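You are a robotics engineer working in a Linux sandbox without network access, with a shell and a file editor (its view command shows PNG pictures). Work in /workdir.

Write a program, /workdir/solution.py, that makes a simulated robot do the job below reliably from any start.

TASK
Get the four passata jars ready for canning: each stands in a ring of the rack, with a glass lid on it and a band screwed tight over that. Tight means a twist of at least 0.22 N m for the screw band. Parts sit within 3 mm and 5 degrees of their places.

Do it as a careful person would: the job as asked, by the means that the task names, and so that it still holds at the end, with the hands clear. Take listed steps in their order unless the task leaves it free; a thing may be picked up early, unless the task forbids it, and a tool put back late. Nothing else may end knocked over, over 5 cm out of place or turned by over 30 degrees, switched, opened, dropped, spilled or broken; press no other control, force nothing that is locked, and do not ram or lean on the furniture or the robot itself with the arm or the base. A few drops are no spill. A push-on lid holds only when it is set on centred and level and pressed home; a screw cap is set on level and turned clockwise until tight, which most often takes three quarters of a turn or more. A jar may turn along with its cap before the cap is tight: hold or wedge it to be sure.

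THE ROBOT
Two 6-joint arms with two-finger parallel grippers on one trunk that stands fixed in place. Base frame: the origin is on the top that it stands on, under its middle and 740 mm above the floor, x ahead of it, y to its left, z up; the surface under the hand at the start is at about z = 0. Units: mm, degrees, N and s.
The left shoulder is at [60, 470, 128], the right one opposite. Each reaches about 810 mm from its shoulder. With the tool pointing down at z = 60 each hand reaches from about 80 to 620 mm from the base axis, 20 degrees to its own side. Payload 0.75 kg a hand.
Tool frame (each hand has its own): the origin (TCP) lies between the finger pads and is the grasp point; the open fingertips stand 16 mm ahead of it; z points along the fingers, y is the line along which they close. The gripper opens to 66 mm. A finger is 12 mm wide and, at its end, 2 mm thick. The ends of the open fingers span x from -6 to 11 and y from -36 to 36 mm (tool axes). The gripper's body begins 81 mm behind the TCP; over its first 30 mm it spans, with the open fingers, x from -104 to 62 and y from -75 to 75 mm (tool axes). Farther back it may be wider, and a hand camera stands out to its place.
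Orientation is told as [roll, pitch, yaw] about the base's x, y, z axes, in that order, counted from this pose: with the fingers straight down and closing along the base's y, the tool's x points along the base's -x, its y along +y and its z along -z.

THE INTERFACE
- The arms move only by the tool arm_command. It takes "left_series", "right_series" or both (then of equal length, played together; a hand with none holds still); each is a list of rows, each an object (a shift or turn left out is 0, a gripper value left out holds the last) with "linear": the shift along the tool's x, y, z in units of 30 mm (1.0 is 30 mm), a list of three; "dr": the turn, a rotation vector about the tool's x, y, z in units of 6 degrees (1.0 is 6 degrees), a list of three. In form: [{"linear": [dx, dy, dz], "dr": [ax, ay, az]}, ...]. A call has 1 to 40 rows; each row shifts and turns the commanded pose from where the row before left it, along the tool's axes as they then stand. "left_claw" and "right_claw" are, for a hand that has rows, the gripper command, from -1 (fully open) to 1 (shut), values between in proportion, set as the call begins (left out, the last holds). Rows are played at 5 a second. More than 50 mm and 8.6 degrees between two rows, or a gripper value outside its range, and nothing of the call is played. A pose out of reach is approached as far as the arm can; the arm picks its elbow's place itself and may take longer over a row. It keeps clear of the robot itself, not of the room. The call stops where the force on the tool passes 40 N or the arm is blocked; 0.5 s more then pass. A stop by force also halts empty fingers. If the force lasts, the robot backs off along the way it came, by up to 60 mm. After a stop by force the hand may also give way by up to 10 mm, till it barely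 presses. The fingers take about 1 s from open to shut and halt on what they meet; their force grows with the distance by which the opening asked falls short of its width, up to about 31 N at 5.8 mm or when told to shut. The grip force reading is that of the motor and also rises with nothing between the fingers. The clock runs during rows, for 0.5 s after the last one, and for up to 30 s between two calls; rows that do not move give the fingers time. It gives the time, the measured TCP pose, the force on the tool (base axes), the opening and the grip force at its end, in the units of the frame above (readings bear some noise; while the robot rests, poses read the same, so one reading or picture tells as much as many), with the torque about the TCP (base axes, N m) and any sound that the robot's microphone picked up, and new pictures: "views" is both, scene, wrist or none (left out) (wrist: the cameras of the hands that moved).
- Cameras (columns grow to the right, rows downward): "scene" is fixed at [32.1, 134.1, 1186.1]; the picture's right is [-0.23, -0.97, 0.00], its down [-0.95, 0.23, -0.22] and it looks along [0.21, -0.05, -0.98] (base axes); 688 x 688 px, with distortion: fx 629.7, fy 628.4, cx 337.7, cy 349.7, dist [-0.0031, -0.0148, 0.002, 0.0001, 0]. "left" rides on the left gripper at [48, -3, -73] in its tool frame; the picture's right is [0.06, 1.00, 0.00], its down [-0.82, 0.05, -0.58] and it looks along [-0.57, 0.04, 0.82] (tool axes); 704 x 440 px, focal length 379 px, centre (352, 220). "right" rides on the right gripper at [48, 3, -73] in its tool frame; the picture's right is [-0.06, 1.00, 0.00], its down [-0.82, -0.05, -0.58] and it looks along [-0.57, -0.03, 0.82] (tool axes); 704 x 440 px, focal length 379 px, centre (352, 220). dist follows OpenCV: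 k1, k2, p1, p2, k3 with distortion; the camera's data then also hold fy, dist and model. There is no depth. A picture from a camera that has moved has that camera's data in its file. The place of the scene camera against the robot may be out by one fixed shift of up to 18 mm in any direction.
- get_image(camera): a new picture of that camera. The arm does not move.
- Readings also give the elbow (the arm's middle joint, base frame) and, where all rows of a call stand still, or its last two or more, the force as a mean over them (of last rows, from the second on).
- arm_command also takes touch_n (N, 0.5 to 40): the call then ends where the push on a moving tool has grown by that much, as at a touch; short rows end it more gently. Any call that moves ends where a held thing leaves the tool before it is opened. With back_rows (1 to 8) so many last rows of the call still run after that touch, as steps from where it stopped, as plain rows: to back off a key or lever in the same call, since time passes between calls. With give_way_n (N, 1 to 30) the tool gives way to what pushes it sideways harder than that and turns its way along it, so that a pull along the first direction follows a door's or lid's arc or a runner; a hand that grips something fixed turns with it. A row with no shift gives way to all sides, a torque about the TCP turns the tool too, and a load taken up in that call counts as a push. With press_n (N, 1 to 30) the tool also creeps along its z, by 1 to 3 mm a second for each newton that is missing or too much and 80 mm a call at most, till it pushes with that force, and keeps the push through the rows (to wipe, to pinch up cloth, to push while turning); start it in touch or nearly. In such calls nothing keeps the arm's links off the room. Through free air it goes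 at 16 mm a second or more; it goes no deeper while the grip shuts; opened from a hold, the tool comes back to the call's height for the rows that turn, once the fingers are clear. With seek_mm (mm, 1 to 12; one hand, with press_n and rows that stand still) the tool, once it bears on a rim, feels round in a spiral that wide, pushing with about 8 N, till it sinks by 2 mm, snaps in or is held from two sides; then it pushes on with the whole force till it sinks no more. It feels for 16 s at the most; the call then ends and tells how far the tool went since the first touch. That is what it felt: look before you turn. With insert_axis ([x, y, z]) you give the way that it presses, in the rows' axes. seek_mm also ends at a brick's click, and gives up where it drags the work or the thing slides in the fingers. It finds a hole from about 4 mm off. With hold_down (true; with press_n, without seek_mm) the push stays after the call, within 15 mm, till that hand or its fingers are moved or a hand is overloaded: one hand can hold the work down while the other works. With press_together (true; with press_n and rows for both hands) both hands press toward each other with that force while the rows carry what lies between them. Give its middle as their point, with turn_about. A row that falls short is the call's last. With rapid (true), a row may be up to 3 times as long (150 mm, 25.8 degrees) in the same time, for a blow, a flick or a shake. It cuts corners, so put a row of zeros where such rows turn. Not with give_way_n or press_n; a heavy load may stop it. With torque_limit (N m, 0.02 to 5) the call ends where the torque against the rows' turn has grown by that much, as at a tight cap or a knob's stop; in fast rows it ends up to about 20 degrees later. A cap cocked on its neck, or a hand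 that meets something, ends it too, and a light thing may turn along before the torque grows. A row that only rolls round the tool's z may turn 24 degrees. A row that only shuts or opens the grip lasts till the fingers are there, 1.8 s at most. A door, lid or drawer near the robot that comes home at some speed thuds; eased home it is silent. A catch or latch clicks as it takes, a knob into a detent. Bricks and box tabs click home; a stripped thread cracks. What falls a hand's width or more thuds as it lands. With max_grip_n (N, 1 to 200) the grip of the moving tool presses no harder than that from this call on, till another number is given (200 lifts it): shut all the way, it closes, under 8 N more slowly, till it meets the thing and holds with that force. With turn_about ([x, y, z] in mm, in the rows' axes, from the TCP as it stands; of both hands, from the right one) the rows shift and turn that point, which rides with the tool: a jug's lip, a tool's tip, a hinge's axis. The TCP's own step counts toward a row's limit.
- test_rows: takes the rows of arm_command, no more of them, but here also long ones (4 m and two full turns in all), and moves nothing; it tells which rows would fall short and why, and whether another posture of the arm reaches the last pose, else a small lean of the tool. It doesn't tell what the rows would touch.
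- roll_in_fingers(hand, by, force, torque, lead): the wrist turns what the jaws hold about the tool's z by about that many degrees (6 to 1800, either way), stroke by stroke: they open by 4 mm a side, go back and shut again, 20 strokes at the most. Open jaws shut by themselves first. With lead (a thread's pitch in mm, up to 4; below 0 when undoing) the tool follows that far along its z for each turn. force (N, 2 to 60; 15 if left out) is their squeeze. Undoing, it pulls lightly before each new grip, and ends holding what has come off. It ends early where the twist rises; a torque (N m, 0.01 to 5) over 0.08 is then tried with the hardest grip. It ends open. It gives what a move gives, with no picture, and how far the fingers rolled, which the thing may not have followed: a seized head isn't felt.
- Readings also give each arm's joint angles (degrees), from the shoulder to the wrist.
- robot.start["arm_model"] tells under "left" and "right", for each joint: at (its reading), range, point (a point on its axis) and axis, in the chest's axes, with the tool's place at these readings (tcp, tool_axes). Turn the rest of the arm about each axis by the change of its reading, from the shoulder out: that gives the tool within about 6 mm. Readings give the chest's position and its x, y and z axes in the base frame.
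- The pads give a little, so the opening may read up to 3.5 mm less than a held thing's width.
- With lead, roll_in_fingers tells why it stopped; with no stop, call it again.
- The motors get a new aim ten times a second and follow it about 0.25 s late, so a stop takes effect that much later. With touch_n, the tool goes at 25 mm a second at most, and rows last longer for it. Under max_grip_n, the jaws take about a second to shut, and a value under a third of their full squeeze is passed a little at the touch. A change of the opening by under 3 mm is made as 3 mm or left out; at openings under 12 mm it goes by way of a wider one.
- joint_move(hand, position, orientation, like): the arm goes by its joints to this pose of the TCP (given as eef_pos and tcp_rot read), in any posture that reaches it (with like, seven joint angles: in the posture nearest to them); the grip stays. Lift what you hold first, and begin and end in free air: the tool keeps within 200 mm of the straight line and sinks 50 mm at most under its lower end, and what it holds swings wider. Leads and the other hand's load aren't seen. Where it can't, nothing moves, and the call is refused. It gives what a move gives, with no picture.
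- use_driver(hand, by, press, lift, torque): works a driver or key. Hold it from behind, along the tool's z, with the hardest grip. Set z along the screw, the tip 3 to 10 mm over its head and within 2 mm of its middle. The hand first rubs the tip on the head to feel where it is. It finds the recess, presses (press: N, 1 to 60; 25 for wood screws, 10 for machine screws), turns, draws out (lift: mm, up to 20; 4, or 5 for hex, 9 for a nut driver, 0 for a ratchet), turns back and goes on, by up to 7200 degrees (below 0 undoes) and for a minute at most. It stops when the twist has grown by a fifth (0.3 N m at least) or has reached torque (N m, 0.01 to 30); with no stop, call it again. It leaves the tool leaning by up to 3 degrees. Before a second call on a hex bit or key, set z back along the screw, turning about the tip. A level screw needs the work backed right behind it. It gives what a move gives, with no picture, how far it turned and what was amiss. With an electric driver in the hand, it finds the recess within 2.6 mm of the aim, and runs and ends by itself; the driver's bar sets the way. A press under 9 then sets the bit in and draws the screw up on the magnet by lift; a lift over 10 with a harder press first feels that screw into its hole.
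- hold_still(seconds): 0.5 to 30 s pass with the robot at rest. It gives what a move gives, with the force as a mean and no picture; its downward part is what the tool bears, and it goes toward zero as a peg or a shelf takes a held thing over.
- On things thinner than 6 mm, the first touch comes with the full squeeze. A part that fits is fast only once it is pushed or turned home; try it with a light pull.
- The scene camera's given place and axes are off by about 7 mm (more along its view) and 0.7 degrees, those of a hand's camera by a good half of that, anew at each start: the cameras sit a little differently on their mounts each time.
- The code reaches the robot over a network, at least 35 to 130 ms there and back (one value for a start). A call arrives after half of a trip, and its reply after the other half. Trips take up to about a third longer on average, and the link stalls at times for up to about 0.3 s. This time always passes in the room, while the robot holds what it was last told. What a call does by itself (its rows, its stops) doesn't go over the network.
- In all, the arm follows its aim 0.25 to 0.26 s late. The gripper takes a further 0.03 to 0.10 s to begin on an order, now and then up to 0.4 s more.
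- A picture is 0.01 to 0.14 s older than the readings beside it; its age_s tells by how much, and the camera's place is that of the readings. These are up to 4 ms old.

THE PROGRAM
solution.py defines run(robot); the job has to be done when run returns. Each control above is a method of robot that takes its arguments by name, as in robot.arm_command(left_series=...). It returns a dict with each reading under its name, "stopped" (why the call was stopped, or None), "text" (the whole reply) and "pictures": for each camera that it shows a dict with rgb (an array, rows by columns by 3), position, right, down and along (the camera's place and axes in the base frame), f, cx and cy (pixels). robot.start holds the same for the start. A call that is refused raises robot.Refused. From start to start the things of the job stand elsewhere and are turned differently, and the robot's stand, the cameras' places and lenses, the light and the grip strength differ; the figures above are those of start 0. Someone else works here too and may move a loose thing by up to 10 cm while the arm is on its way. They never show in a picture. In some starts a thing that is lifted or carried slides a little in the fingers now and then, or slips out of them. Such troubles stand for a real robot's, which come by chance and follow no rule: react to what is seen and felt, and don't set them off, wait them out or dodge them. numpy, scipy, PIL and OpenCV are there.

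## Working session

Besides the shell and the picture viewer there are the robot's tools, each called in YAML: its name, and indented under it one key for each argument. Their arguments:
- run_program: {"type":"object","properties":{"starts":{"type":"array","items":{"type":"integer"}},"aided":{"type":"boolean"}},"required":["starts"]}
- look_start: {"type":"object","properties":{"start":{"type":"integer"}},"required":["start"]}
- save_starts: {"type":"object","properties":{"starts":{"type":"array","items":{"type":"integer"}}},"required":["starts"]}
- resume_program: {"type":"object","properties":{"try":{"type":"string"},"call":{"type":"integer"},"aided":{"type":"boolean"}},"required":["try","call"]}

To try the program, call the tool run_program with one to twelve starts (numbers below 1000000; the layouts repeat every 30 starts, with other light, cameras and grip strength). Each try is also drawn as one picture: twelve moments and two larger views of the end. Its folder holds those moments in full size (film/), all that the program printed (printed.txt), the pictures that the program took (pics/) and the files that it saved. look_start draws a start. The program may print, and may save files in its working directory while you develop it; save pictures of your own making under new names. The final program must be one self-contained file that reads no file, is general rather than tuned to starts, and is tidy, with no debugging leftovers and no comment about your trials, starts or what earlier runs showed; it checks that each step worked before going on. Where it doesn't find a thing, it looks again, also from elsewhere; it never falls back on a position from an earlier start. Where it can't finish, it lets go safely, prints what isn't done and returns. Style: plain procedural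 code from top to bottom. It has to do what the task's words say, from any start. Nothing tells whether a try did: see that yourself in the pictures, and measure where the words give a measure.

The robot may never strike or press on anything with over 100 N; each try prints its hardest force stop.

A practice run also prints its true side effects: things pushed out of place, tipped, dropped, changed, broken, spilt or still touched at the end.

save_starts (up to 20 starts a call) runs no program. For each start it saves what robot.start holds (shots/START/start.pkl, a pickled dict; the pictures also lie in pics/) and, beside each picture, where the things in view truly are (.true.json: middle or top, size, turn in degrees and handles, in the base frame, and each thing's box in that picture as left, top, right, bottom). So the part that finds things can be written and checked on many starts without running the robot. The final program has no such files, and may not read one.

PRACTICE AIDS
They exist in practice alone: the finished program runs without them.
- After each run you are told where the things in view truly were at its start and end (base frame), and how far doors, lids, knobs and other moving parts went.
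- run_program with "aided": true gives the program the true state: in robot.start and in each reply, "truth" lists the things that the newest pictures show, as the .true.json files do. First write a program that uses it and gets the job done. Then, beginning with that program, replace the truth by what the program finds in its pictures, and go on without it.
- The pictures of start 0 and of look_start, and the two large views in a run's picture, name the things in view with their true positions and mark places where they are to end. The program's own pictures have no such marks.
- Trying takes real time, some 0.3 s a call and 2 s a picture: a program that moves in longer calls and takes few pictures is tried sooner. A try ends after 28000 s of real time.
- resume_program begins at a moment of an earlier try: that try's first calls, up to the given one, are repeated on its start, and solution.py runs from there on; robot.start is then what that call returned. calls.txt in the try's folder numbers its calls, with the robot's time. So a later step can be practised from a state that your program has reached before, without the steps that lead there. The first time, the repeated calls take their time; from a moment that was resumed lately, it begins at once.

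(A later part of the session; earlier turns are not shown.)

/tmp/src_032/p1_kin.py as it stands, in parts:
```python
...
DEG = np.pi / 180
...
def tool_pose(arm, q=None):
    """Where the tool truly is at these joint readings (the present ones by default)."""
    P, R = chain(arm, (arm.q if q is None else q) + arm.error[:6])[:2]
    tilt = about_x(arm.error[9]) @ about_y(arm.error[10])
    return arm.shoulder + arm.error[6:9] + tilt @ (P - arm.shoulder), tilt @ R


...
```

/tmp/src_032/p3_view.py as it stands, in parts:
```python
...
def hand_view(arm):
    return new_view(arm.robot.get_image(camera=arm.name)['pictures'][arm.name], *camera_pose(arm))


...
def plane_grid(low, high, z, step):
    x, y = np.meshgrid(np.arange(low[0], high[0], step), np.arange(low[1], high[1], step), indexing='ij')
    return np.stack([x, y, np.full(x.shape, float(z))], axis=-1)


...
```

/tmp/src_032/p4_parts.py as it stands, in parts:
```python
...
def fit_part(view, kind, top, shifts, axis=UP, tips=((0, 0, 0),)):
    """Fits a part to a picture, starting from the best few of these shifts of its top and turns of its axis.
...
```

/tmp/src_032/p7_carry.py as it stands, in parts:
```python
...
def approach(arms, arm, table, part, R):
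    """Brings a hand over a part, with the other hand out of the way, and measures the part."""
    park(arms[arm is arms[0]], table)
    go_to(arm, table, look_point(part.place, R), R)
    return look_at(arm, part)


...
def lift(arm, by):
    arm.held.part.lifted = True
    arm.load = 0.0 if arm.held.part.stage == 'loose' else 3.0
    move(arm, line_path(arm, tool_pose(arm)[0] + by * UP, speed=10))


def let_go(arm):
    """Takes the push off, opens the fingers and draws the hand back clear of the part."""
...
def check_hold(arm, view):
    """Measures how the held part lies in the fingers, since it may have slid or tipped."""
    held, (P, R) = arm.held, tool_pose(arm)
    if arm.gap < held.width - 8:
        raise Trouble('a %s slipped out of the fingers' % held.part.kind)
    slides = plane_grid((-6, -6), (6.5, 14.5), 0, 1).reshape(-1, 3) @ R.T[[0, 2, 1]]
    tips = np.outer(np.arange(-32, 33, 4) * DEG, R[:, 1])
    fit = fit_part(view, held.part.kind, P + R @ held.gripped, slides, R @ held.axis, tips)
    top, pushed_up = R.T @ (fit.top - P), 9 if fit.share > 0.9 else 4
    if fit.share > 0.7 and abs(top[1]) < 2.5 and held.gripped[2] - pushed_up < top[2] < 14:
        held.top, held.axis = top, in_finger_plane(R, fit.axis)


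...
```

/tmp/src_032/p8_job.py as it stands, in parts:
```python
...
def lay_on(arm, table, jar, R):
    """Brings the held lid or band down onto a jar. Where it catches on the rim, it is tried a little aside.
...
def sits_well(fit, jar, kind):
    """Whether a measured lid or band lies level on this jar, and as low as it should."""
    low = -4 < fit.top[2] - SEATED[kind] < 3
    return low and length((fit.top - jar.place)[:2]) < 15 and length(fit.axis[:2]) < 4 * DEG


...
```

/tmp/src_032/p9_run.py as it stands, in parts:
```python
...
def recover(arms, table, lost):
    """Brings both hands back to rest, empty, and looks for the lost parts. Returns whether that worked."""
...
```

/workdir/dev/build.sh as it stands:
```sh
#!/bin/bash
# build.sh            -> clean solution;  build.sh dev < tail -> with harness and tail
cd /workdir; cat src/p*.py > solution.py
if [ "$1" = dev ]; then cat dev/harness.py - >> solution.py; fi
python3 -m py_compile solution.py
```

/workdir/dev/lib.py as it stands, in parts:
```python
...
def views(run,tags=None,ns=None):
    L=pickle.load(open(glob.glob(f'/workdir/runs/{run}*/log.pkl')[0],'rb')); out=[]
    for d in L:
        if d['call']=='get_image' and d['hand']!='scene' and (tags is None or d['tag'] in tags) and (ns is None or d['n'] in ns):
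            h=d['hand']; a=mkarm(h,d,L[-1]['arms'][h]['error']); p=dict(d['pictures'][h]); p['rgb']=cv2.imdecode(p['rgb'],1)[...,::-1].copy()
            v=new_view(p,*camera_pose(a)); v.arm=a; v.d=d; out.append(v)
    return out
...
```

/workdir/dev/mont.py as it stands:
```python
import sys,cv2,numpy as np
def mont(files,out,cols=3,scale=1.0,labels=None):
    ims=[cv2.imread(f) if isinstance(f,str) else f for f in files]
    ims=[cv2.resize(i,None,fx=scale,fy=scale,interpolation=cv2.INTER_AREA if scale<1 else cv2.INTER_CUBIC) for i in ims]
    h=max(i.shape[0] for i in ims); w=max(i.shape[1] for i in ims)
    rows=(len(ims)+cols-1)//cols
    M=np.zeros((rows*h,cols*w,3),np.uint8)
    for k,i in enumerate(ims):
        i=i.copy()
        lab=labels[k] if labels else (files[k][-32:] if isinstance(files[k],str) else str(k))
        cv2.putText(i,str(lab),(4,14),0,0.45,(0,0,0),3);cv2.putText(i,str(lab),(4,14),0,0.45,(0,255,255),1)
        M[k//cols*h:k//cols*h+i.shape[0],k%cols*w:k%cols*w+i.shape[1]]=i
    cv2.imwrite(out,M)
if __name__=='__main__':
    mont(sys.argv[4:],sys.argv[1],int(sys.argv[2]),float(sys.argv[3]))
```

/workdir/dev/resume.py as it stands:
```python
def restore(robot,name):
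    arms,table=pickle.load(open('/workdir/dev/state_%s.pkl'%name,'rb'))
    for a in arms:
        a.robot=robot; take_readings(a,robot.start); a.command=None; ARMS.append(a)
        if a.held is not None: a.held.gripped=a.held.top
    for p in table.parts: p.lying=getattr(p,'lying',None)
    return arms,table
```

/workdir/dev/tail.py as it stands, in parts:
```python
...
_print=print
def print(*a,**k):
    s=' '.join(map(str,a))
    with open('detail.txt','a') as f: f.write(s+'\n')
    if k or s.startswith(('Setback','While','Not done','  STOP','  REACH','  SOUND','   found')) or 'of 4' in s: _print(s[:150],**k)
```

```bash
cd /workdir; sed -n 44,85p runs/032_start86/detail.txt; python3 dev/show.py 032_start86 590 593 600 603 607 610 613 616 621 623 626 629 634 636 640 642 644 646 2>&1 | tail -3; python3 dev/show.py 032_start86 c 585 665 | cut -c1-170
```

```text
   measure 537 lid loose [261.0, -432.0, 16.0] None
Setback: a lid is not where it was
   found again lid [289.0, -482.0, 16.0] False True t 1184.3 
   take r lid lean -0 gap 44.5
   lower 573 lid over 2.4 lean 0.4 off [-1.1, 0.1] Fz 11.1
t 1240.1 call 579 lidded [160.6, -4.0, 104.4]
   take r band lean 0 gap 53.4
   measure 587 lid lidded [160.3, -3.7, 104.3] ([0.0, 0.2], 0.82)
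   lower 597 band over 6.2 lean 0.3 off [-1.3, 0.5] Fz 8.6
   measure 600 lid lidded [159.7, -3.9, 104.1] ([-0.1, 0.1], 0.81)
   hold unsure 610 band
   lower 610 band over -3.8 lean 0.0 off [1.2, 3.7] Fz 0.4
   hold unsure 613 band
   hold unsure 616 band
   hold unsure 621 band
   hold unsure 623 band
   lower 623 band over 5.4 lean 0.7 off [-1.4, 1.1] Fz 9.2
   hold unsure 626 band
   hold unsure 629 band
   hold unsure 634 band
   hold unsure 636 band
   lower 636 band over -2.5 lean 0.7 off [-1.4, -0.3] Fz -0.6
   measure 641 band loose [141.6, -8.7, 113.5] ([-6.0, -0.5], 0.81)
Setback: a band sits askew
   measure 647 band loose [141.6, -13.0, 110.0] ([-2.3, -27.4], 1.0)
   measure 649 band loose [141.8, -12.9, 110.3] ([-2.2, -27.5], 0.97)
   take l band lean 27 gap 52.0
   hold 655 band [0.9, -0.5, -4.5] 1.4
   lower 665 band over 1.2 lean 1.2 off [-2.7, -0.7] Fz 5.5
t 1400.6 call 671 banded [140.2, -0.2, 108.8]
t 1527.1 call 715 screwed [140.3, -5.3, 103.0]
   twist True [(0.17, -0.15), (0.43, -0.38), (0.55, -0.48)] 3 52.7
   lower 752 band over -0.1 lean 1.0 off [2.8, -1.1] Fz -0.3
t 1613.8 call 756 tight [142.3, -2.9, 103.0]
   take l band lean 0 gap 51.7
   lower 785 band over 0.1 lean 0.7 off [-0.4, 0.5] Fz -3.0
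t 1684.0 call 791 racked [402.0, 123.4, 110.1]
   take l jar lean 0 gap 46.6
   lower 811 jar over -0.4 lean 0.3 off [-0.9, 0.0] Fz 5.3
t 1731.3 call 815 placed [160.2, -5.8, 95.0]
   take r lid lean 0 gap 44.5
   lower 837 lid over 1.5 lean 0.5 off [-2.0, 0.1] Fz 7.6
585 r  lift put_on [ 415.  -167.9   42.8] miss[ 1.1  0.2 -0.7] F[1.4, 2.0, 0.0] g53.4
586 r  travel go_to look_past [243.2 -31.1 176.4] miss[ 1.3 -0.9 -0.5] F[0.8, 0.8, 0.6] g53.0
587 r PIC look_past sight_jar lay_on [243.2 -31.1 176.4]  
588 r  lower lay_on put_on [160.8  -3.3 170.2] miss[ 0.2 -1.4  1.4] F[-0.3, -2.0, -1.3] g53.0
589 r  step_to lower lay_on [161.4  -4.  148.3] miss[ 0.8 -2.1 -1.5] F[-0.5, -1.6, -1.0] g53.0
590 r PIC lower lay_on put_on [161.4  -4.  148.3]  
591 r  step_to lower lay_on [161.1  -1.2 144.9] miss[0.6 0.7 2.1] F[0.0, -0.4, 0.2] g53.0
592 r  step_to lower lay_on [159.9  -0.8 137.3] miss[-0.6  1.1  1.4] F[0.3, -0.5, 0.5] g53.0
593 r  step_to lower lay_on [160.1  -2.9 128.2] miss[-0.5 -1.  -0.7] F[-0.7, -1.6, -0.7] g53.0
594 r  lower lay_on put_on [159.7  -3.  114. ] miss[-0.8 -1.1 -0.8] F[-0.3, -0.3, -0.6] g53.0
595 r PIC lower lay_on put_on [159.7  -3.  114. ]  
596 r  lower lay_on put_on [160.8  -0.4 112. ] miss[ 0.3  1.5 11.2] F[-0.2, -2.0, 8.6] g53.0
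597 r PIC lower lay_on put_on [160.8  -0.4 112. ]  
598 r  lift lay_on put_on [160.5   0.4 154.9] miss[-0.3  0.8 -2.1] F[-0.3, 2.1, -0.8] g53.0
599 r  travel go_to look_past [241.  -31.1 175.4] miss[-0.4 -0.2 -1.4] F[0.4, 0.9, 0.0] g53.0
600 r PIC look_past sight_jar lay_on [241.  -31.1 175.4]  
601 r  lower lay_on put_on [160.   -2.5 167.9] miss[ 0.8 -0.4  0.3] F[-0.6, -2.6, -1.1] g53.0
602 r  step_to lower lay_on [158.8  -2.3 147.9] miss[-0.5 -0.2 -0.8] F[-0.7, -1.3, -1.7] g53.0
603 r PIC lower lay_on put_on [158.8  -2.3 147.9]  
604 r  step_to lower lay_on [160.   -1.4 141.9] miss[0.8 0.7 0.2] F[0.3, 0.5, 0.2] g53.0
605 r  step_to lower lay_on [159.2  -2.8 134.7] miss[-0.1 -0.8  0.1] F[-0.8, -0.8, -0.1] g53.0
606 r  step_to lower lay_on [159.2  -1.5 127.9] miss[-0.   0.5  0.3] F[-0.7, -0.6, 0.4] g53.0
607 r  lower lay_on put_on [159.7  -2.6 113.5] miss[ 0.5 -0.6 -0.1] F[0.6, -0.1, -0.4] g53.0
608 r PIC lower lay_on put_on [159.7  -2.6 113.5]  
609 r  lower lay_on put_on [155.4  -2.3 101.8] miss[-3.9 -0.3  2.1] F[-1.1, -0.9, 0.4] g50.0
610 r PIC lower lay_on put_on [155.4  -2.3 101.8]  
611 r  lift lay_on put_on [155.7  -1.5 145.2] miss[ 0.3  0.8 -1.6] F[0.1, 2.0, 0.3] g49.6
612 r  travel go_to look_past [241.9 -30.8 175.9] miss[ 1.1  0.4 -0.9] F[-0.3, 1.2, -0.8] g49.6
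613 r PIC look_past sight_jar lay_on [241.9 -30.8 175.9]  
614 r  lower lay_on put_on [145.7   0.8 168.4] miss[-0.1  0.7  0.7] F[1.0, 0.5, 0.3] g49.6
615 r  step_to lower lay_on [145.2   0.3 148.9] miss[-0.6  0.2  0.2] F[0.0, 1.1, 0.1] g49.6
616 r PIC lower lay_on put_on [145.2   0.3 148.9]  
617 r  step_to lower lay_on [145.8  -0.6 141.4] miss[-0.  -0.6 -0.3] F[-1.0, -2.0, -1.5] g49.6
618 r  step_to lower lay_on [145.6   0.3 133.5] miss[-0.2  0.3 -1.3] F[0.5, -0.2, 0.2] g49.6
619 r  step_to lower lay_on [145.3   1.2 128.4] miss[-0.5  1.1  0.7] F[-0.3, 0.9, -0.1] g49.6
620 r  lower lay_on put_on [145.3  -0.5 113.3] miss[-0.4 -0.6 -0.5] F[-0.6, -0.4, -1.5] g49.6
621 r PIC lower lay_on put_on [145.3  -0.5 113.3]  
622 r  lower lay_on put_on [144.9   1.5 111.2] miss[-0.9  1.4 11.5] F[-1.5, -2.3, 9.2] g49.6
623 r PIC lower lay_on put_on [144.9   1.5 111.2]  
624 r  lift lay_on put_on [144.8   1.8 155.8] miss[-0.2  0.2 -0.3] F[0.1, 1.5, -0.4] g49.6
625 r  travel go_to look_past [227.4 -30.3 177.2] miss[ 2.2 -1.9  0.4] F[-0.3, 0.0, -0.7] g49.6
626 r PIC look_past sight_jar lay_on [227.4 -30.3 177.2]  
627 r  lower lay_on put_on [144.   -0.1 168.9] miss[ 1.7 -0.4  1.6] F[0.2, 0.9, -0.6] g49.6
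628 r  step_to lower lay_on [143.8  -0.2 150.4] miss[ 1.5 -0.5  2.1] F[-0.7, -0.8, -0.5] g49.6
629 r PIC lower lay_on put_on [143.8  -0.2 150.4]  
630 r  step_to lower lay_on [143.6  -0.1 142.1] miss[ 1.3 -0.4  0.8] F[-0.6, -2.8, -1.1] g49.6
631 r  step_to lower lay_on [140.9   0.2 134.1] miss[-1.4 -0.1 -0.2] F[0.5, -0.3, -0.4] g49.6
632 r  step_to lower lay_on [141.1  -0.2 126.6] miss[-1.2 -0.5 -0.6] F[0.1, 0.4, -0.1] g49.6
633 r  lower lay_on put_on [142.1   1.  113.7] miss[-0.2  0.7  0.5] F[0.3, -0.7, -0.5] g49.6
634 r PIC lower lay_on put_on [142.1   1.  113.7]  
635 r  lower lay_on put_on [142.9   1.7 102.8] miss[0.6 1.4 3.6] F[0.4, 0.8, -0.6] g49.6
636 r PIC lower lay_on put_on [142.9   1.7 102.8]  
637 r  let_go put_on work [143.3   1.3 102.9] miss[ 0.4 -0.4  0.1] F[0.0, -1.6, -0.7] g49.6
638 r  set_fingers let_go put_on [143.3   1.3 102.9]  F[-0.1, 1.3, 0.5] g66.0
639 r  let_go put_on work [142.8  -0.3 132.4] miss[ 0.2 -1.  -0.4] F[0.3, -2.4, -1.4] g66.0
640 r  travel go_to approach [141.6  -6.6 155.7] miss[ 0.8  0.2 -0.6] F[0.2, 2.1, 0.8] g66.0
641 r PIC look_at approach put_on [141.6  -6.6 155.7]  
642 l  set_fingers empty_hand recover [280.5 527.9 280.8]  F[0.2, -0.9, 0.3] g66.0
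643 r  set_fingers empty_hand recover [141.6  -6.6 155.7]  F[0.5, 2.6, 1.1] g66.0
644 r  travel park recover [ 286.8 -530.5  281.4] miss[ 4.6 -0.9  1.4] F[-0.4, -0.6, 0.2] g66.0
645 r  swing_to park recover [ 286.8 -530.5  281.4]  F[1.5, -0.9, 1.4] g66.0
646 l  travel go_to approach [142.2  -0.1 164. ] miss[1.6 2.6 0.5] F[-0.4, 1.3, 0.2] g66.0
647 l PIC look_at approach put_on [142.2  -0.1 164. ]  
648 l  step_to grip put_on [142.7 -11.1 129.6] miss[ 1.1  1.9 -0.4] F[0.3, 0.0, -0.2] g66.0
649 l PIC look_at grip put_on [142.7 -11.1 129.6]  
650 l  step_to settle grip [141.4 -14.6 109.5] miss[-0.6 -0.7  1.3] F[-0.8, 0.7, -0.5] g66.0
651 l  step_to settle grip [142.  -15.2 108.3] miss[ 0.  -1.3  0. ] F[0.6, -2.2, 1.1] g66.0
652 l  set_fingers grip put_on [142.  -15.2 108.3]  F[0.5, -1.4, 0.0] g52.0
653 l  lift put_on [142.1 -14.4 130.8] miss[-0.1  0.6 -2.3] F[0.7, -0.7, -0.4] g52.0
654 l  travel go_to look_past [218.5  53.3 163.8] miss[-1.4  0.8 -1.4] F[0.7, -0.6, 0.5] g52.0
655 l PIC look_past sight_jar lay_on [218.5  53.3 163.8]  
656 l  lower lay_on put_on [142.8  -4.8 164.8] miss[-0.5  2.3 -1.4] F[-0.3, 2.5, -1.9] g52.0
657 l  step_to lower lay_on [142.6  -5.6 147.1] miss[-0.7  1.5 -0.2] F[-0.2, -0.3, -0.2] g52.0
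658 l PIC lower lay_on put_on [142.6  -5.6 147.1]  
659 l  step_to lower lay_on [142.8  -6.8 140.5] miss[-0.4  0.2  0.1] F[0.8, 0.0, -0.5] g52.0
660 l  step_to lower lay_on [142.1  -7.5 132.9] miss[-1.1 -0.5 -0.4] F[0.1, -0.2, 0.7] g52.0
661 l  step_to lower lay_on [142.7  -7.  126.7] miss[-0.5 -0.1  0.3] F[-0.5, 0.6, 0.1] g52.0
662 l  lower lay_on put_on [142.4  -7.4 112.2] miss[-0.9 -0.4 -0.2] F[0.8, -1.2, -0.3] g52.0
663 l PIC lower lay_on put_on [142.4  -7.4 112.2]  
664 l  lower lay_on put_on [142.8  -9.6 104.9] miss[-0.5 -2.7  6.6] F[-0.2, 0.5, 5.5] g52.0
```

```bash
cd /workdir; python3 dev/show.py 032_start86 597 608 610 613 616 623 636 641 647
```

```text
(no output)
```

View /tmp/m.png

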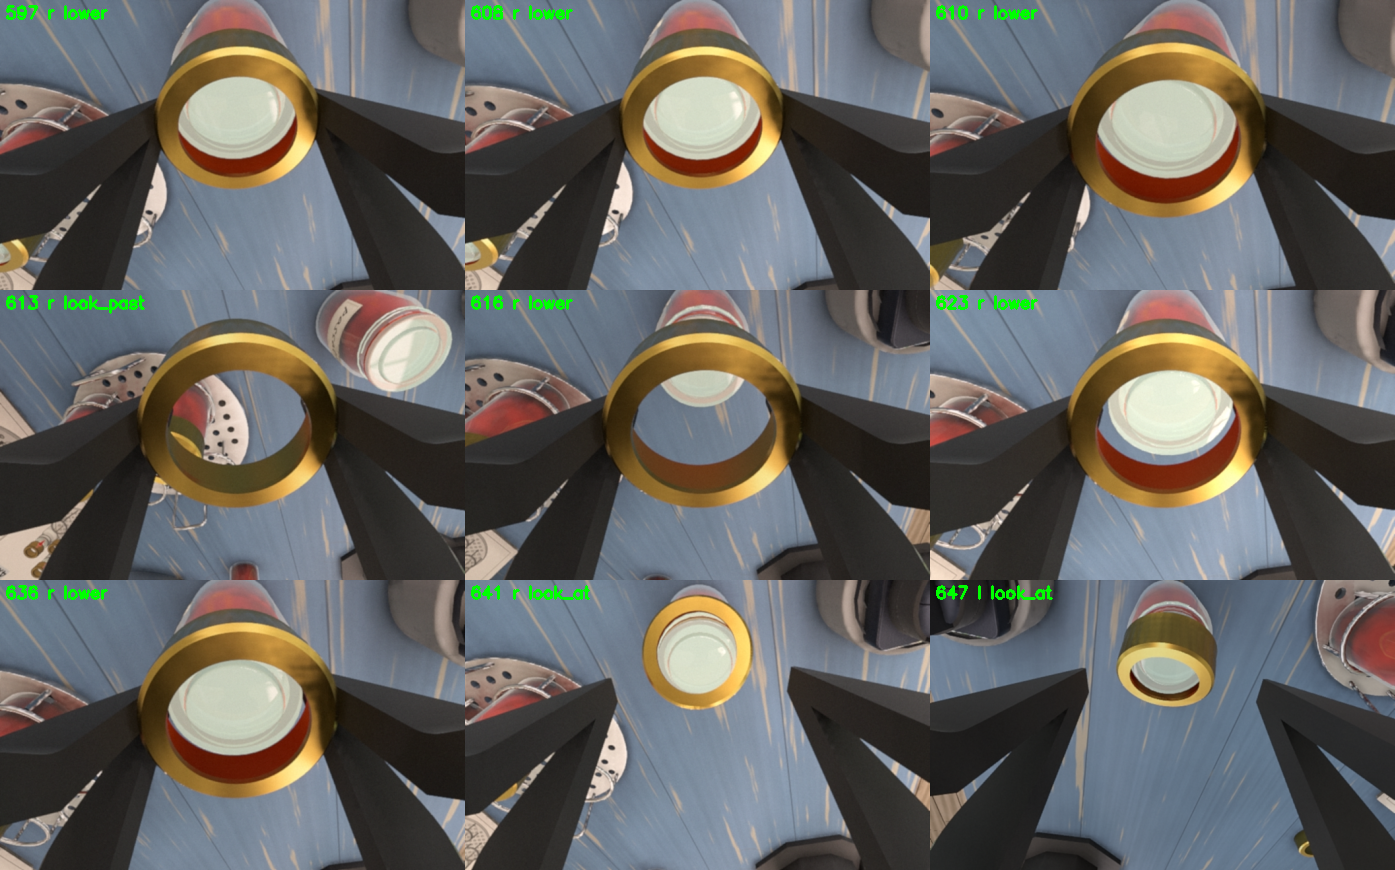

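```bash
cd /workdir; cat dev/t10.py dev/lib.py; cat > dev/t18.py <<'EOF'
from lib import *
V=[v for v in views('032_start86',ns=range(585,640)) if 'htop' in v.d]
for v in V:
    a=v.arm; P,R=tool_pose(a)
    tips = np.outer(np.arange(-32, 33, 4) * DEG, R[:, 1])
    out=[]
    for lo in (-6,-20):
        slides = plane_grid((-6, lo), (6.5, 14.5), 0, 1).reshape(-1, 3) @ R.T[[0, 2, 1]]
        fit=fit_part(v,'band',P+R@np.array([1,0,-2.]),slides,R@v.d['haxis'],tips)
        out+=[(R.T@(fit.top-P)).round(1),(R.T@fit.axis).round(2),round(fit.share,2)]
    print(v.d['n'],v.d['htop'].round(1),*out)
EOF
cd dev; python3 t18.py
```

```text
from lib import *
import multiprocessing as mp
def one(run):
    V=[v for v in views(run) if 'htop' in v.d]
    out=[];prev=None;n=0
    for v in V:
        a=v.arm; kind=v.d['arms'][a.name]['held']
        if prev is None or prev.d['arms'][prev.arm.name]['held']!=kind or v.d['n']-prev.d['n']>9 or prev.arm.name!=a.name:
            gripped=v.d['htop']; top,axis=v.d['htop'],v.d['haxis']
        a.gap=50
        a.held=SimpleNamespace(part=SimpleNamespace(kind=kind),width=50,gripped=gripped,top=top,axis=axis)
        check_hold(a,v); n+=1
        dt,da=a.held.top-v.d['htop'],length(a.held.axis-v.d['haxis'])/DEG
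        if length(dt)>0.8 or da>1.5: out.append((run,v.d['n'],kind,np.round(dt,1),round(da,1),a.held.top is top))
        top,axis=v.d['htop'],v.d['haxis']; prev=v
    return n,out
if __name__=='__main__':
    runs=[g.split('/')[-1] for g in sorted(glob.glob('/workdir/runs/027*'))]
    with mp.Pool(4) as p:
        for n,out in p.imap(one,runs):
            print(n)
            for o in out: print('  ',o)
import glob,pickle,json,sys,time
exec(''.join(open(f).read() for f in sorted(glob.glob('/workdir/src/p*.py'))))
np.set_printoptions(precision=2,suppress=True,linewidth=170)
sys.path.insert(0,'/workdir/dev')
from mont import mont
from lay import things as true_things
def shot(s): return pickle.load(open(f'/workdir/shots/{s}/start.pkl','rb'))
def load(run):
    L=pickle.load(open(glob.glob(f'/workdir/runs/{run}*/log.pkl')[0],'rb'))
    for d in L:
        for c,p in d.get('pictures',{}).items(): p['rgb']=cv2.imdecode(p['rgb'],1)[...,::-1].copy()
    return L
def pview(p): return new_view(p,np.array(p['position'],float),picture_axes(p))
def mkarm(h,d,err=None):
    s=1 if h=='right' else -1; a=d['arms'][h]
    return SimpleNamespace(name=h,sign=s,shoulder=np.array([60.,-470*s,128]),q=a['q'],error=a['error'] if err is None else err,lens=a['lens'],lens_axes=a['lens_axes'],load=0,bias=np.zeros(6),opening=a.get('opening',66),held=None)
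def views(run,tags=None,ns=None):
    L=pickle.load(open(glob.glob(f'/workdir/runs/{run}*/log.pkl')[0],'rb')); out=[]
    for d in L:
        if d['call']=='get_image' and d['hand']!='scene' and (tags is None or d['tag'] in tags) and (ns is None or d['n'] in ns):
            h=d['hand']; a=mkarm(h,d,L[-1]['arms'][h]['error']); p=dict(d['pictures'][h]); p['rgb']=cv2.imdecode(p['rgb'],1)[...,::-1].copy()
            v=new_view(p,*camera_pose(a)); v.arm=a; v.d=d; out.append(v)
    return out
def bgr(v): return v.rgb[...,::-1].astype(np.uint8).copy()
def all_truth(V):
    T=[]
    for v in V:
        for t in v.d.get('truth',[]):
            if not any(length(np.array(t['centre'])-u['centre'])<5 for u in T): T.append(t)
    return T
def rigid(A,B):
    a,b=A.mean(0),B.mean(0); H=(A-a).T@(B-b); th=np.arctan2(H[0,1]-H[1,0],H[0,0]+H[1,1]); R=about_z(th)[:2,:2]
    return R,b-R@a,th
587 [ 2.3 -0.1 -2.5] [ 2.3 -0.1 -2.5] [-0. -0. -1.] 0.89 [ 2.3 -0.1 -2.5] [-0. -0. -1.] 0.89
590 [ 2.3 -0.1 -2.4] [ 2.3 -0.1 -2.4] [ 0. -0. -1.] 1.0 [ 2.3 -0.1 -2.4] [ 0. -0. -1.] 1.0
595 [ 2.4 -0.2 -2.6] [ 2.4 -0.2 -2.6] [-0.   -0.01 -1.  ] 1.0 [ 2.4 -0.2 -2.6] [-0.   -0.01 -1.  ] 1.0
597 [ 2.6  0.3 -3.5] [ 2.5  0.3 -3.5] [-0.02  0.03 -1.  ] 0.99 [ 2.5  0.3 -3.5] [-0.02  0.03 -1.  ] 0.99
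600 [ 2.5  0.3 -3.4] [ 2.5  0.3 -3.5] [-0.03  0.02 -1.  ] 0.87 [ 2.5  0.3 -3.5] [-0.03  0.02 -1.  ] 0.87
603 [ 2.5  0.3 -3.5] [ 2.5  0.3 -3.4] [-0.02  0.03 -1.  ] 1.0 [ 2.5  0.3 -3.4] [-0.02  0.03 -1.  ] 1.0
608 [ 2.6  0.3 -3.6] [ 2.6  0.3 -3.6] [-0.02  0.02 -1.  ] 1.0 [ 2.6  0.3 -3.6] [-0.02  0.02 -1.  ] 1.0
610 [ 2.6  0.3 -3.6] [-0.7 -0.4  0.1] [ 0.2  -0.01 -0.98] 0.5 [  6.4   0.4 -17.8] [ 0.06  0.03 -1.  ] 0.93
613 [ 2.6  0.3 -3.6] [ 4.8  1.  -4.7] [-0.31 -0.03 -0.95] 0.51 [  6.3   0.4 -17.9] [ 0.06  0.03 -1.  ] 0.84
616 [ 2.6  0.3 -3.6] [  6.1   0.7 -14.2] [-0.1  -0.03 -0.99] 0.6 [  6.3   0.5 -17.8] [ 0.06  0.03 -1.  ] 0.99
621 [ 2.6  0.3 -3.6] [ 5.8 -0.2 -3.6] [-0.41  0.06 -0.91] 0.54 [  6.3   0.5 -17.9] [ 0.06  0.03 -1.  ] 0.91
623 [ 2.6  0.3 -3.6] [ 5.7 -0.4 -5. ] [-0.37  0.07 -0.93] 0.57 [  6.4   0.4 -18.1] [ 0.06  0.03 -1.  ] 0.9
626 [ 2.6  0.3 -3.6] [ 5.2  1.6 -1.7] [-0.42 -0.08 -0.9 ] 0.53 [  6.4   0.4 -18.1] [ 0.06  0.03 -1.  ] 0.89
629 [ 2.6  0.3 -3.6] [  6.1   0.7 -12.7] [-0.17 -0.01 -0.99] 0.54 [  6.3   0.6 -18. ] [ 0.06  0.03 -1.  ] 0.99
634 [ 2.6  0.3 -3.6] [ 5.6  0.  -2.7] [-0.42  0.04 -0.91] 0.54 [  6.3   0.4 -18.1] [ 0.06  0.03 -1.  ] 0.87
636 [ 2.6  0.3 -3.6] [  6.5   0.3 -13.1] [-0.18  0.03 -0.98] 0.57 [  6.5   0.5 -18.1] [ 0.07  0.03 -1.  ] 0.94
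```

```bash
cd /workdir; cat dev/edit.py dev/cont.sh dev/replay.py; python3 - <<'EOF'
p='/workdir/src/p7_carry.py'
s=open(p).read()
s=s.replace("slides = plane_grid((-6, -6), (6.5, 14.5), 0, 1)","slides = plane_grid((-6, -18), (6.5, 14.5), 0, 1)")
s=s.replace("9 if fit.share > 0.9 else 4","18 if fit.share > 0.9 else 4")
open(p,'w').write(s)
EOF
diff -r src /tmp/src_032; nproc
sed -i "s#/workdir/runs/027\*#/workdir/runs/032*#" dev/t10.py; cd dev; time timeout 560 python3 t10.py
```

```text
def sub(path,pairs):
    s=open(path).read()
    for a,b in pairs:
        assert s.count(a)==1,(path,a,s.count(a))
        s=s.replace(a,b)
    open(path,'w').write(s)
def between(path,start,end,new):
    s=open(path).read(); a=s.index(start); b=s.index(end,a) if end else len(s)
    open(path,'w').write(s[:a]+new+s[b:])
#!/bin/bash
# cont.sh STATE [python lines run after recover]: dev build that goes on from a saved state
cd /workdir
( cat dev/resume.py; cat <<X
def run(robot):
    arms,table=restore(robot,'$1')
    lost=[]
    for _ in range(${3:-6}):
        if not recover(arms,table,lost): break
        try:
            ${2:-work(arms,table)}
            break
        except (Trouble,robot.Refused) as trouble:
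            print('Setback:',trouble.args[0]); lost=list(trouble.args[1:])
    recover(arms,table,[]); report(table)
X
cat dev/tail.py ) | dev/build.sh dev
# replays a logged run offline up to a call and pickles the program's state
import sys,glob,pickle,cv2,os
from types import SimpleNamespace
run,stop=sys.argv[1],int(sys.argv[2])
folder=glob.glob(f'/workdir/runs/{run}*')[0]
L=pickle.load(open(folder+'/log.pkl','rb'))
G={}; exec(open(folder+'/solution.py').read().split('# ================= dev harness')[0],G)
def reply(n):
    d=dict(L[n]); d['pictures']={c:dict(p,rgb=cv2.imdecode(p['rgb'],1)[...,::-1].copy()) for c,p in d['pictures'].items()}; return d
class Done(BaseException): pass
class Fake:
    Refused=type('Refused',(Exception,),{})
    def __init__(s): s.start=reply(0); s.n=0
    def __getattr__(s,name):
        def call(**kw):
            s.n+=1
            if s.n>stop:
                f=sys._getframe()
                while f.f_code.co_name!='run': f=f.f_back
                arms=f.f_locals['arms']
                for a in arms: a.robot=None
                pickle.dump((arms,f.f_locals['table']),open(f'/workdir/dev/state_{run}_{stop}.pkl','wb')); raise Done
            assert L[s.n]['call']==name,(s.n,name,L[s.n]['call'])
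            return reply(s.n)
        return call
try: G['run'](Fake())
except Done: print('saved')
diff -r src/p7_carry.py /tmp/src_032/p7_carry.py
219c219
<     slides = plane_grid((-6, -18), (6.5, 14.5), 0, 1).reshape(-1, 3) @ R.T[[0, 2, 1]]
---
>     slides = plane_grid((-6, -6), (6.5, 14.5), 0, 1).reshape(-1, 3) @ R.T[[0, 2, 1]]
222c222
<     top, pushed_up = R.T @ (fit.top - P), 18 if fit.share > 0.9 else 4
---
>     top, pushed_up = R.T @ (fit.top - P), 9 if fit.share > 0.9 else 4
2
88
89
85
100
   ('032_start86', 610, 'band', array([  3.8,   0.1, -14.2]), np.float64(5.1), False)
   ('032_start86', 616, 'band', array([  3.7,   0.3, -14.2]), np.float64(5.1), False)
   ('032_start86', 621, 'band', array([  3.7,   0.3, -14.3]), np.float64(5.0), False)
   ('032_start86', 629, 'band', array([  3.7,   0.3, -14.4]), np.float64(4.9), False)
   ('032_start86', 636, 'band', array([  3.9,   0.2, -14.6]), np.float64(5.0), False)
84
84
84
84
85
84
84
88
real	0m37.114s
user	0m56.048s
sys	0m7.003s
```

```bash
cd /workdir; cat dev/resume.py; ls runs/032_start86; sed -n 606,612p runs/032_start86/calls.txt | cut -c1-200; time python3 dev/replay.py 032_start86 609
```

```text
def restore(robot,name):
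    arms,table=pickle.load(open('/workdir/dev/state_%s.pkl'%name,'rb'))
    for a in arms:
        a.robot=robot; take_readings(a,robot.start); a.command=None; ARMS.append(a)
        if a.held is not None: a.held.gripped=a.held.top
    for p in table.parts: p.lying=getattr(p,'lying',None)
    return arms,table
calls.txt
detail.txt
film
film.png
log.pkl
pics
printed.txt
solution.py
606 1290.8 s arm_command
607 1293.2 s arm_command
608 1293.3 s get_image
609 1295.9 s arm_command
610 1296.0 s get_image
611 1298.8 s arm_command
612 1301.0 s arm_command
Setback: the left arm was stopped: stopped in row 6 (left hand): the held thing left the tool; the commanded pose is now the measured one
Setback: a lid is not where it was
saved
real	0m20.840s
user	0m20.274s
sys	0m0.954s
```

```bash
cd /workdir; ( cat dev/resume.py; cat <<'X'
def run(robot):
    arms,table=restore(robot,'032_start86_609')
    arm=arms[1]; part=arm.held.part
    jar=[p for p in table.parts if p.stage=='lidded'][0]
    check_hold(arm,hand_view(arm))
    R=tool_pose(arm)[1]
    try:
        lift(arm,45)
        lay_on(arm,table,jar,R)
        let_go(arm)
        fit=approach(arms,arm,table,part,R)
        _print('sits well',sits_well(fit,jar,'band'),fit.top,fit.axis)
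    except Trouble as t:
        _print('Setback',t.args[0])
    _print(open('detail.txt').read())
    recover(arms,table,[])
X
cat dev/tail.py ) | dev/build.sh dev
```

```text
(no output)
```

resume_program:
  try: "032_start86"
  call: 609

```text
start 86: the program ran to its end; ended at 1335 s after 24 calls; force stops 0; side effects: none; picture: runs/033_start86/film.png
truly, at the start (base frame, mm): canning rack middle [361.0, 71.0, 31.0], turned 89.0 degrees; passata jar middle [348.0, 418.0, 48.0], turned -180.0 degrees; glass lid middle [281.0, -355.0, 8.0], turned 41.0 degrees; passata jar middle [348.0, 246.0, 48.0], turned 15.0 degrees; glass lid middle [418.0, -485.0, 8.0], turned -22.0 degrees; passata jar middle [199.0, 159.0, 48.0], turned 142.0 degrees; glass lid middle [263.0, -438.0, 8.0], turned -148.0 degrees; passata jar middle [399.0, 335.0, 48.0], turned 132.0 degrees; glass lid middle [294.0, -210.0, 8.0], turned -83.0 degrees; screw band middle [415.0, -175.0, 11.0], turned 100.0 degrees; screw band middle [152.0, -102.0, 11.0], turned -105.0 degrees; screw band middle [292.0, -115.0, 11.0], turned 117.0 degrees; screw band middle [457.0, -283.0, 11.0], turned -115.0 degrees; canner load leaflet middle [601.0, 31.0, 133.0], turned -94.0 degrees
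truly, at the end (base frame, mm): canning rack middle [361.0, 71.0, 31.0], turned 89.0 degrees; passata jar middle [348.0, 418.0, 48.0], turned -180.0 degrees; glass lid middle [313.0, 25.0, 102.0], turned 174.0 degrees; passata jar middle [314.0, 26.0, 54.0], turned 77.0 degrees; glass lid middle [418.0, -485.0, 8.0], turned -22.0 degrees; passata jar middle [406.0, 24.0, 54.0], turned -127.0 degrees; glass lid middle [149.0, -7.0, 96.0], turned -66.0 degrees; passata jar middle [148.0, -6.0, 48.0], turned 77.0 degrees; glass lid middle [407.0, 25.0, 102.0], turned 57.0 degrees; screw band middle [149.0, -6.0, 99.0], turned 78.0 degrees; screw band middle [406.0, 24.0, 98.0], turned 148.0 degrees; screw band middle [314.0, 26.0, 98.0], turned 55.0 degrees; screw band middle [457.0, -283.0, 11.0], turned -115.0 degrees; canner pot middle [595.0, 485.0, 80.0], turned -90.0 degrees
sits well True [145.72  -3.32 109.58] [0.01 0.01 1.  ]
   hold 1 band [3.9, 0.1, -14.4] 4.8
   hold unsure 5 band
   lower 15 band over 0.5 lean 0.4 off [-0.8, 0.5] Fz 4.4
```

```bash
cd /workdir; diff -r src /tmp/src_032; rm -rf /tmp/src_034; cp -r src /tmp/src_034; dev/build.sh; wc -l solution.py; grep -n "open(\|pickle\|truth\|DEV\|harness\|import " solution.py; python3 -m pyflakes solution.py 2>&1 | head; awk 'length>120' solution.py | wc -l; md5sum solution.py; ls runs | tail -3
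```

```text
diff -r src/p7_carry.py /tmp/src_032/p7_carry.py
219c219
<     slides = plane_grid((-6, -18), (6.5, 14.5), 0, 1).reshape(-1, 3) @ R.T[[0, 2, 1]]
---
>     slides = plane_grid((-6, -6), (6.5, 14.5), 0, 1).reshape(-1, 3) @ R.T[[0, 2, 1]]
222c222
<     top, pushed_up = R.T @ (fit.top - P), 18 if fit.share > 0.9 else 4
---
>     top, pushed_up = R.T @ (fit.top - P), 9 if fit.share > 0.9 else 4
1722 solution.py
10:from contextlib import suppress
11:from types import SimpleNamespace
13:import cv2
14:import numpy as np
15:from scipy.optimize import least_squares
16:from scipy.spatial.transform import Rotation
python3.13: No module named pyflakes
0
aa2797100d938b6be04115348d288838  solution.py
032_start93
032_start94
033_start86
```

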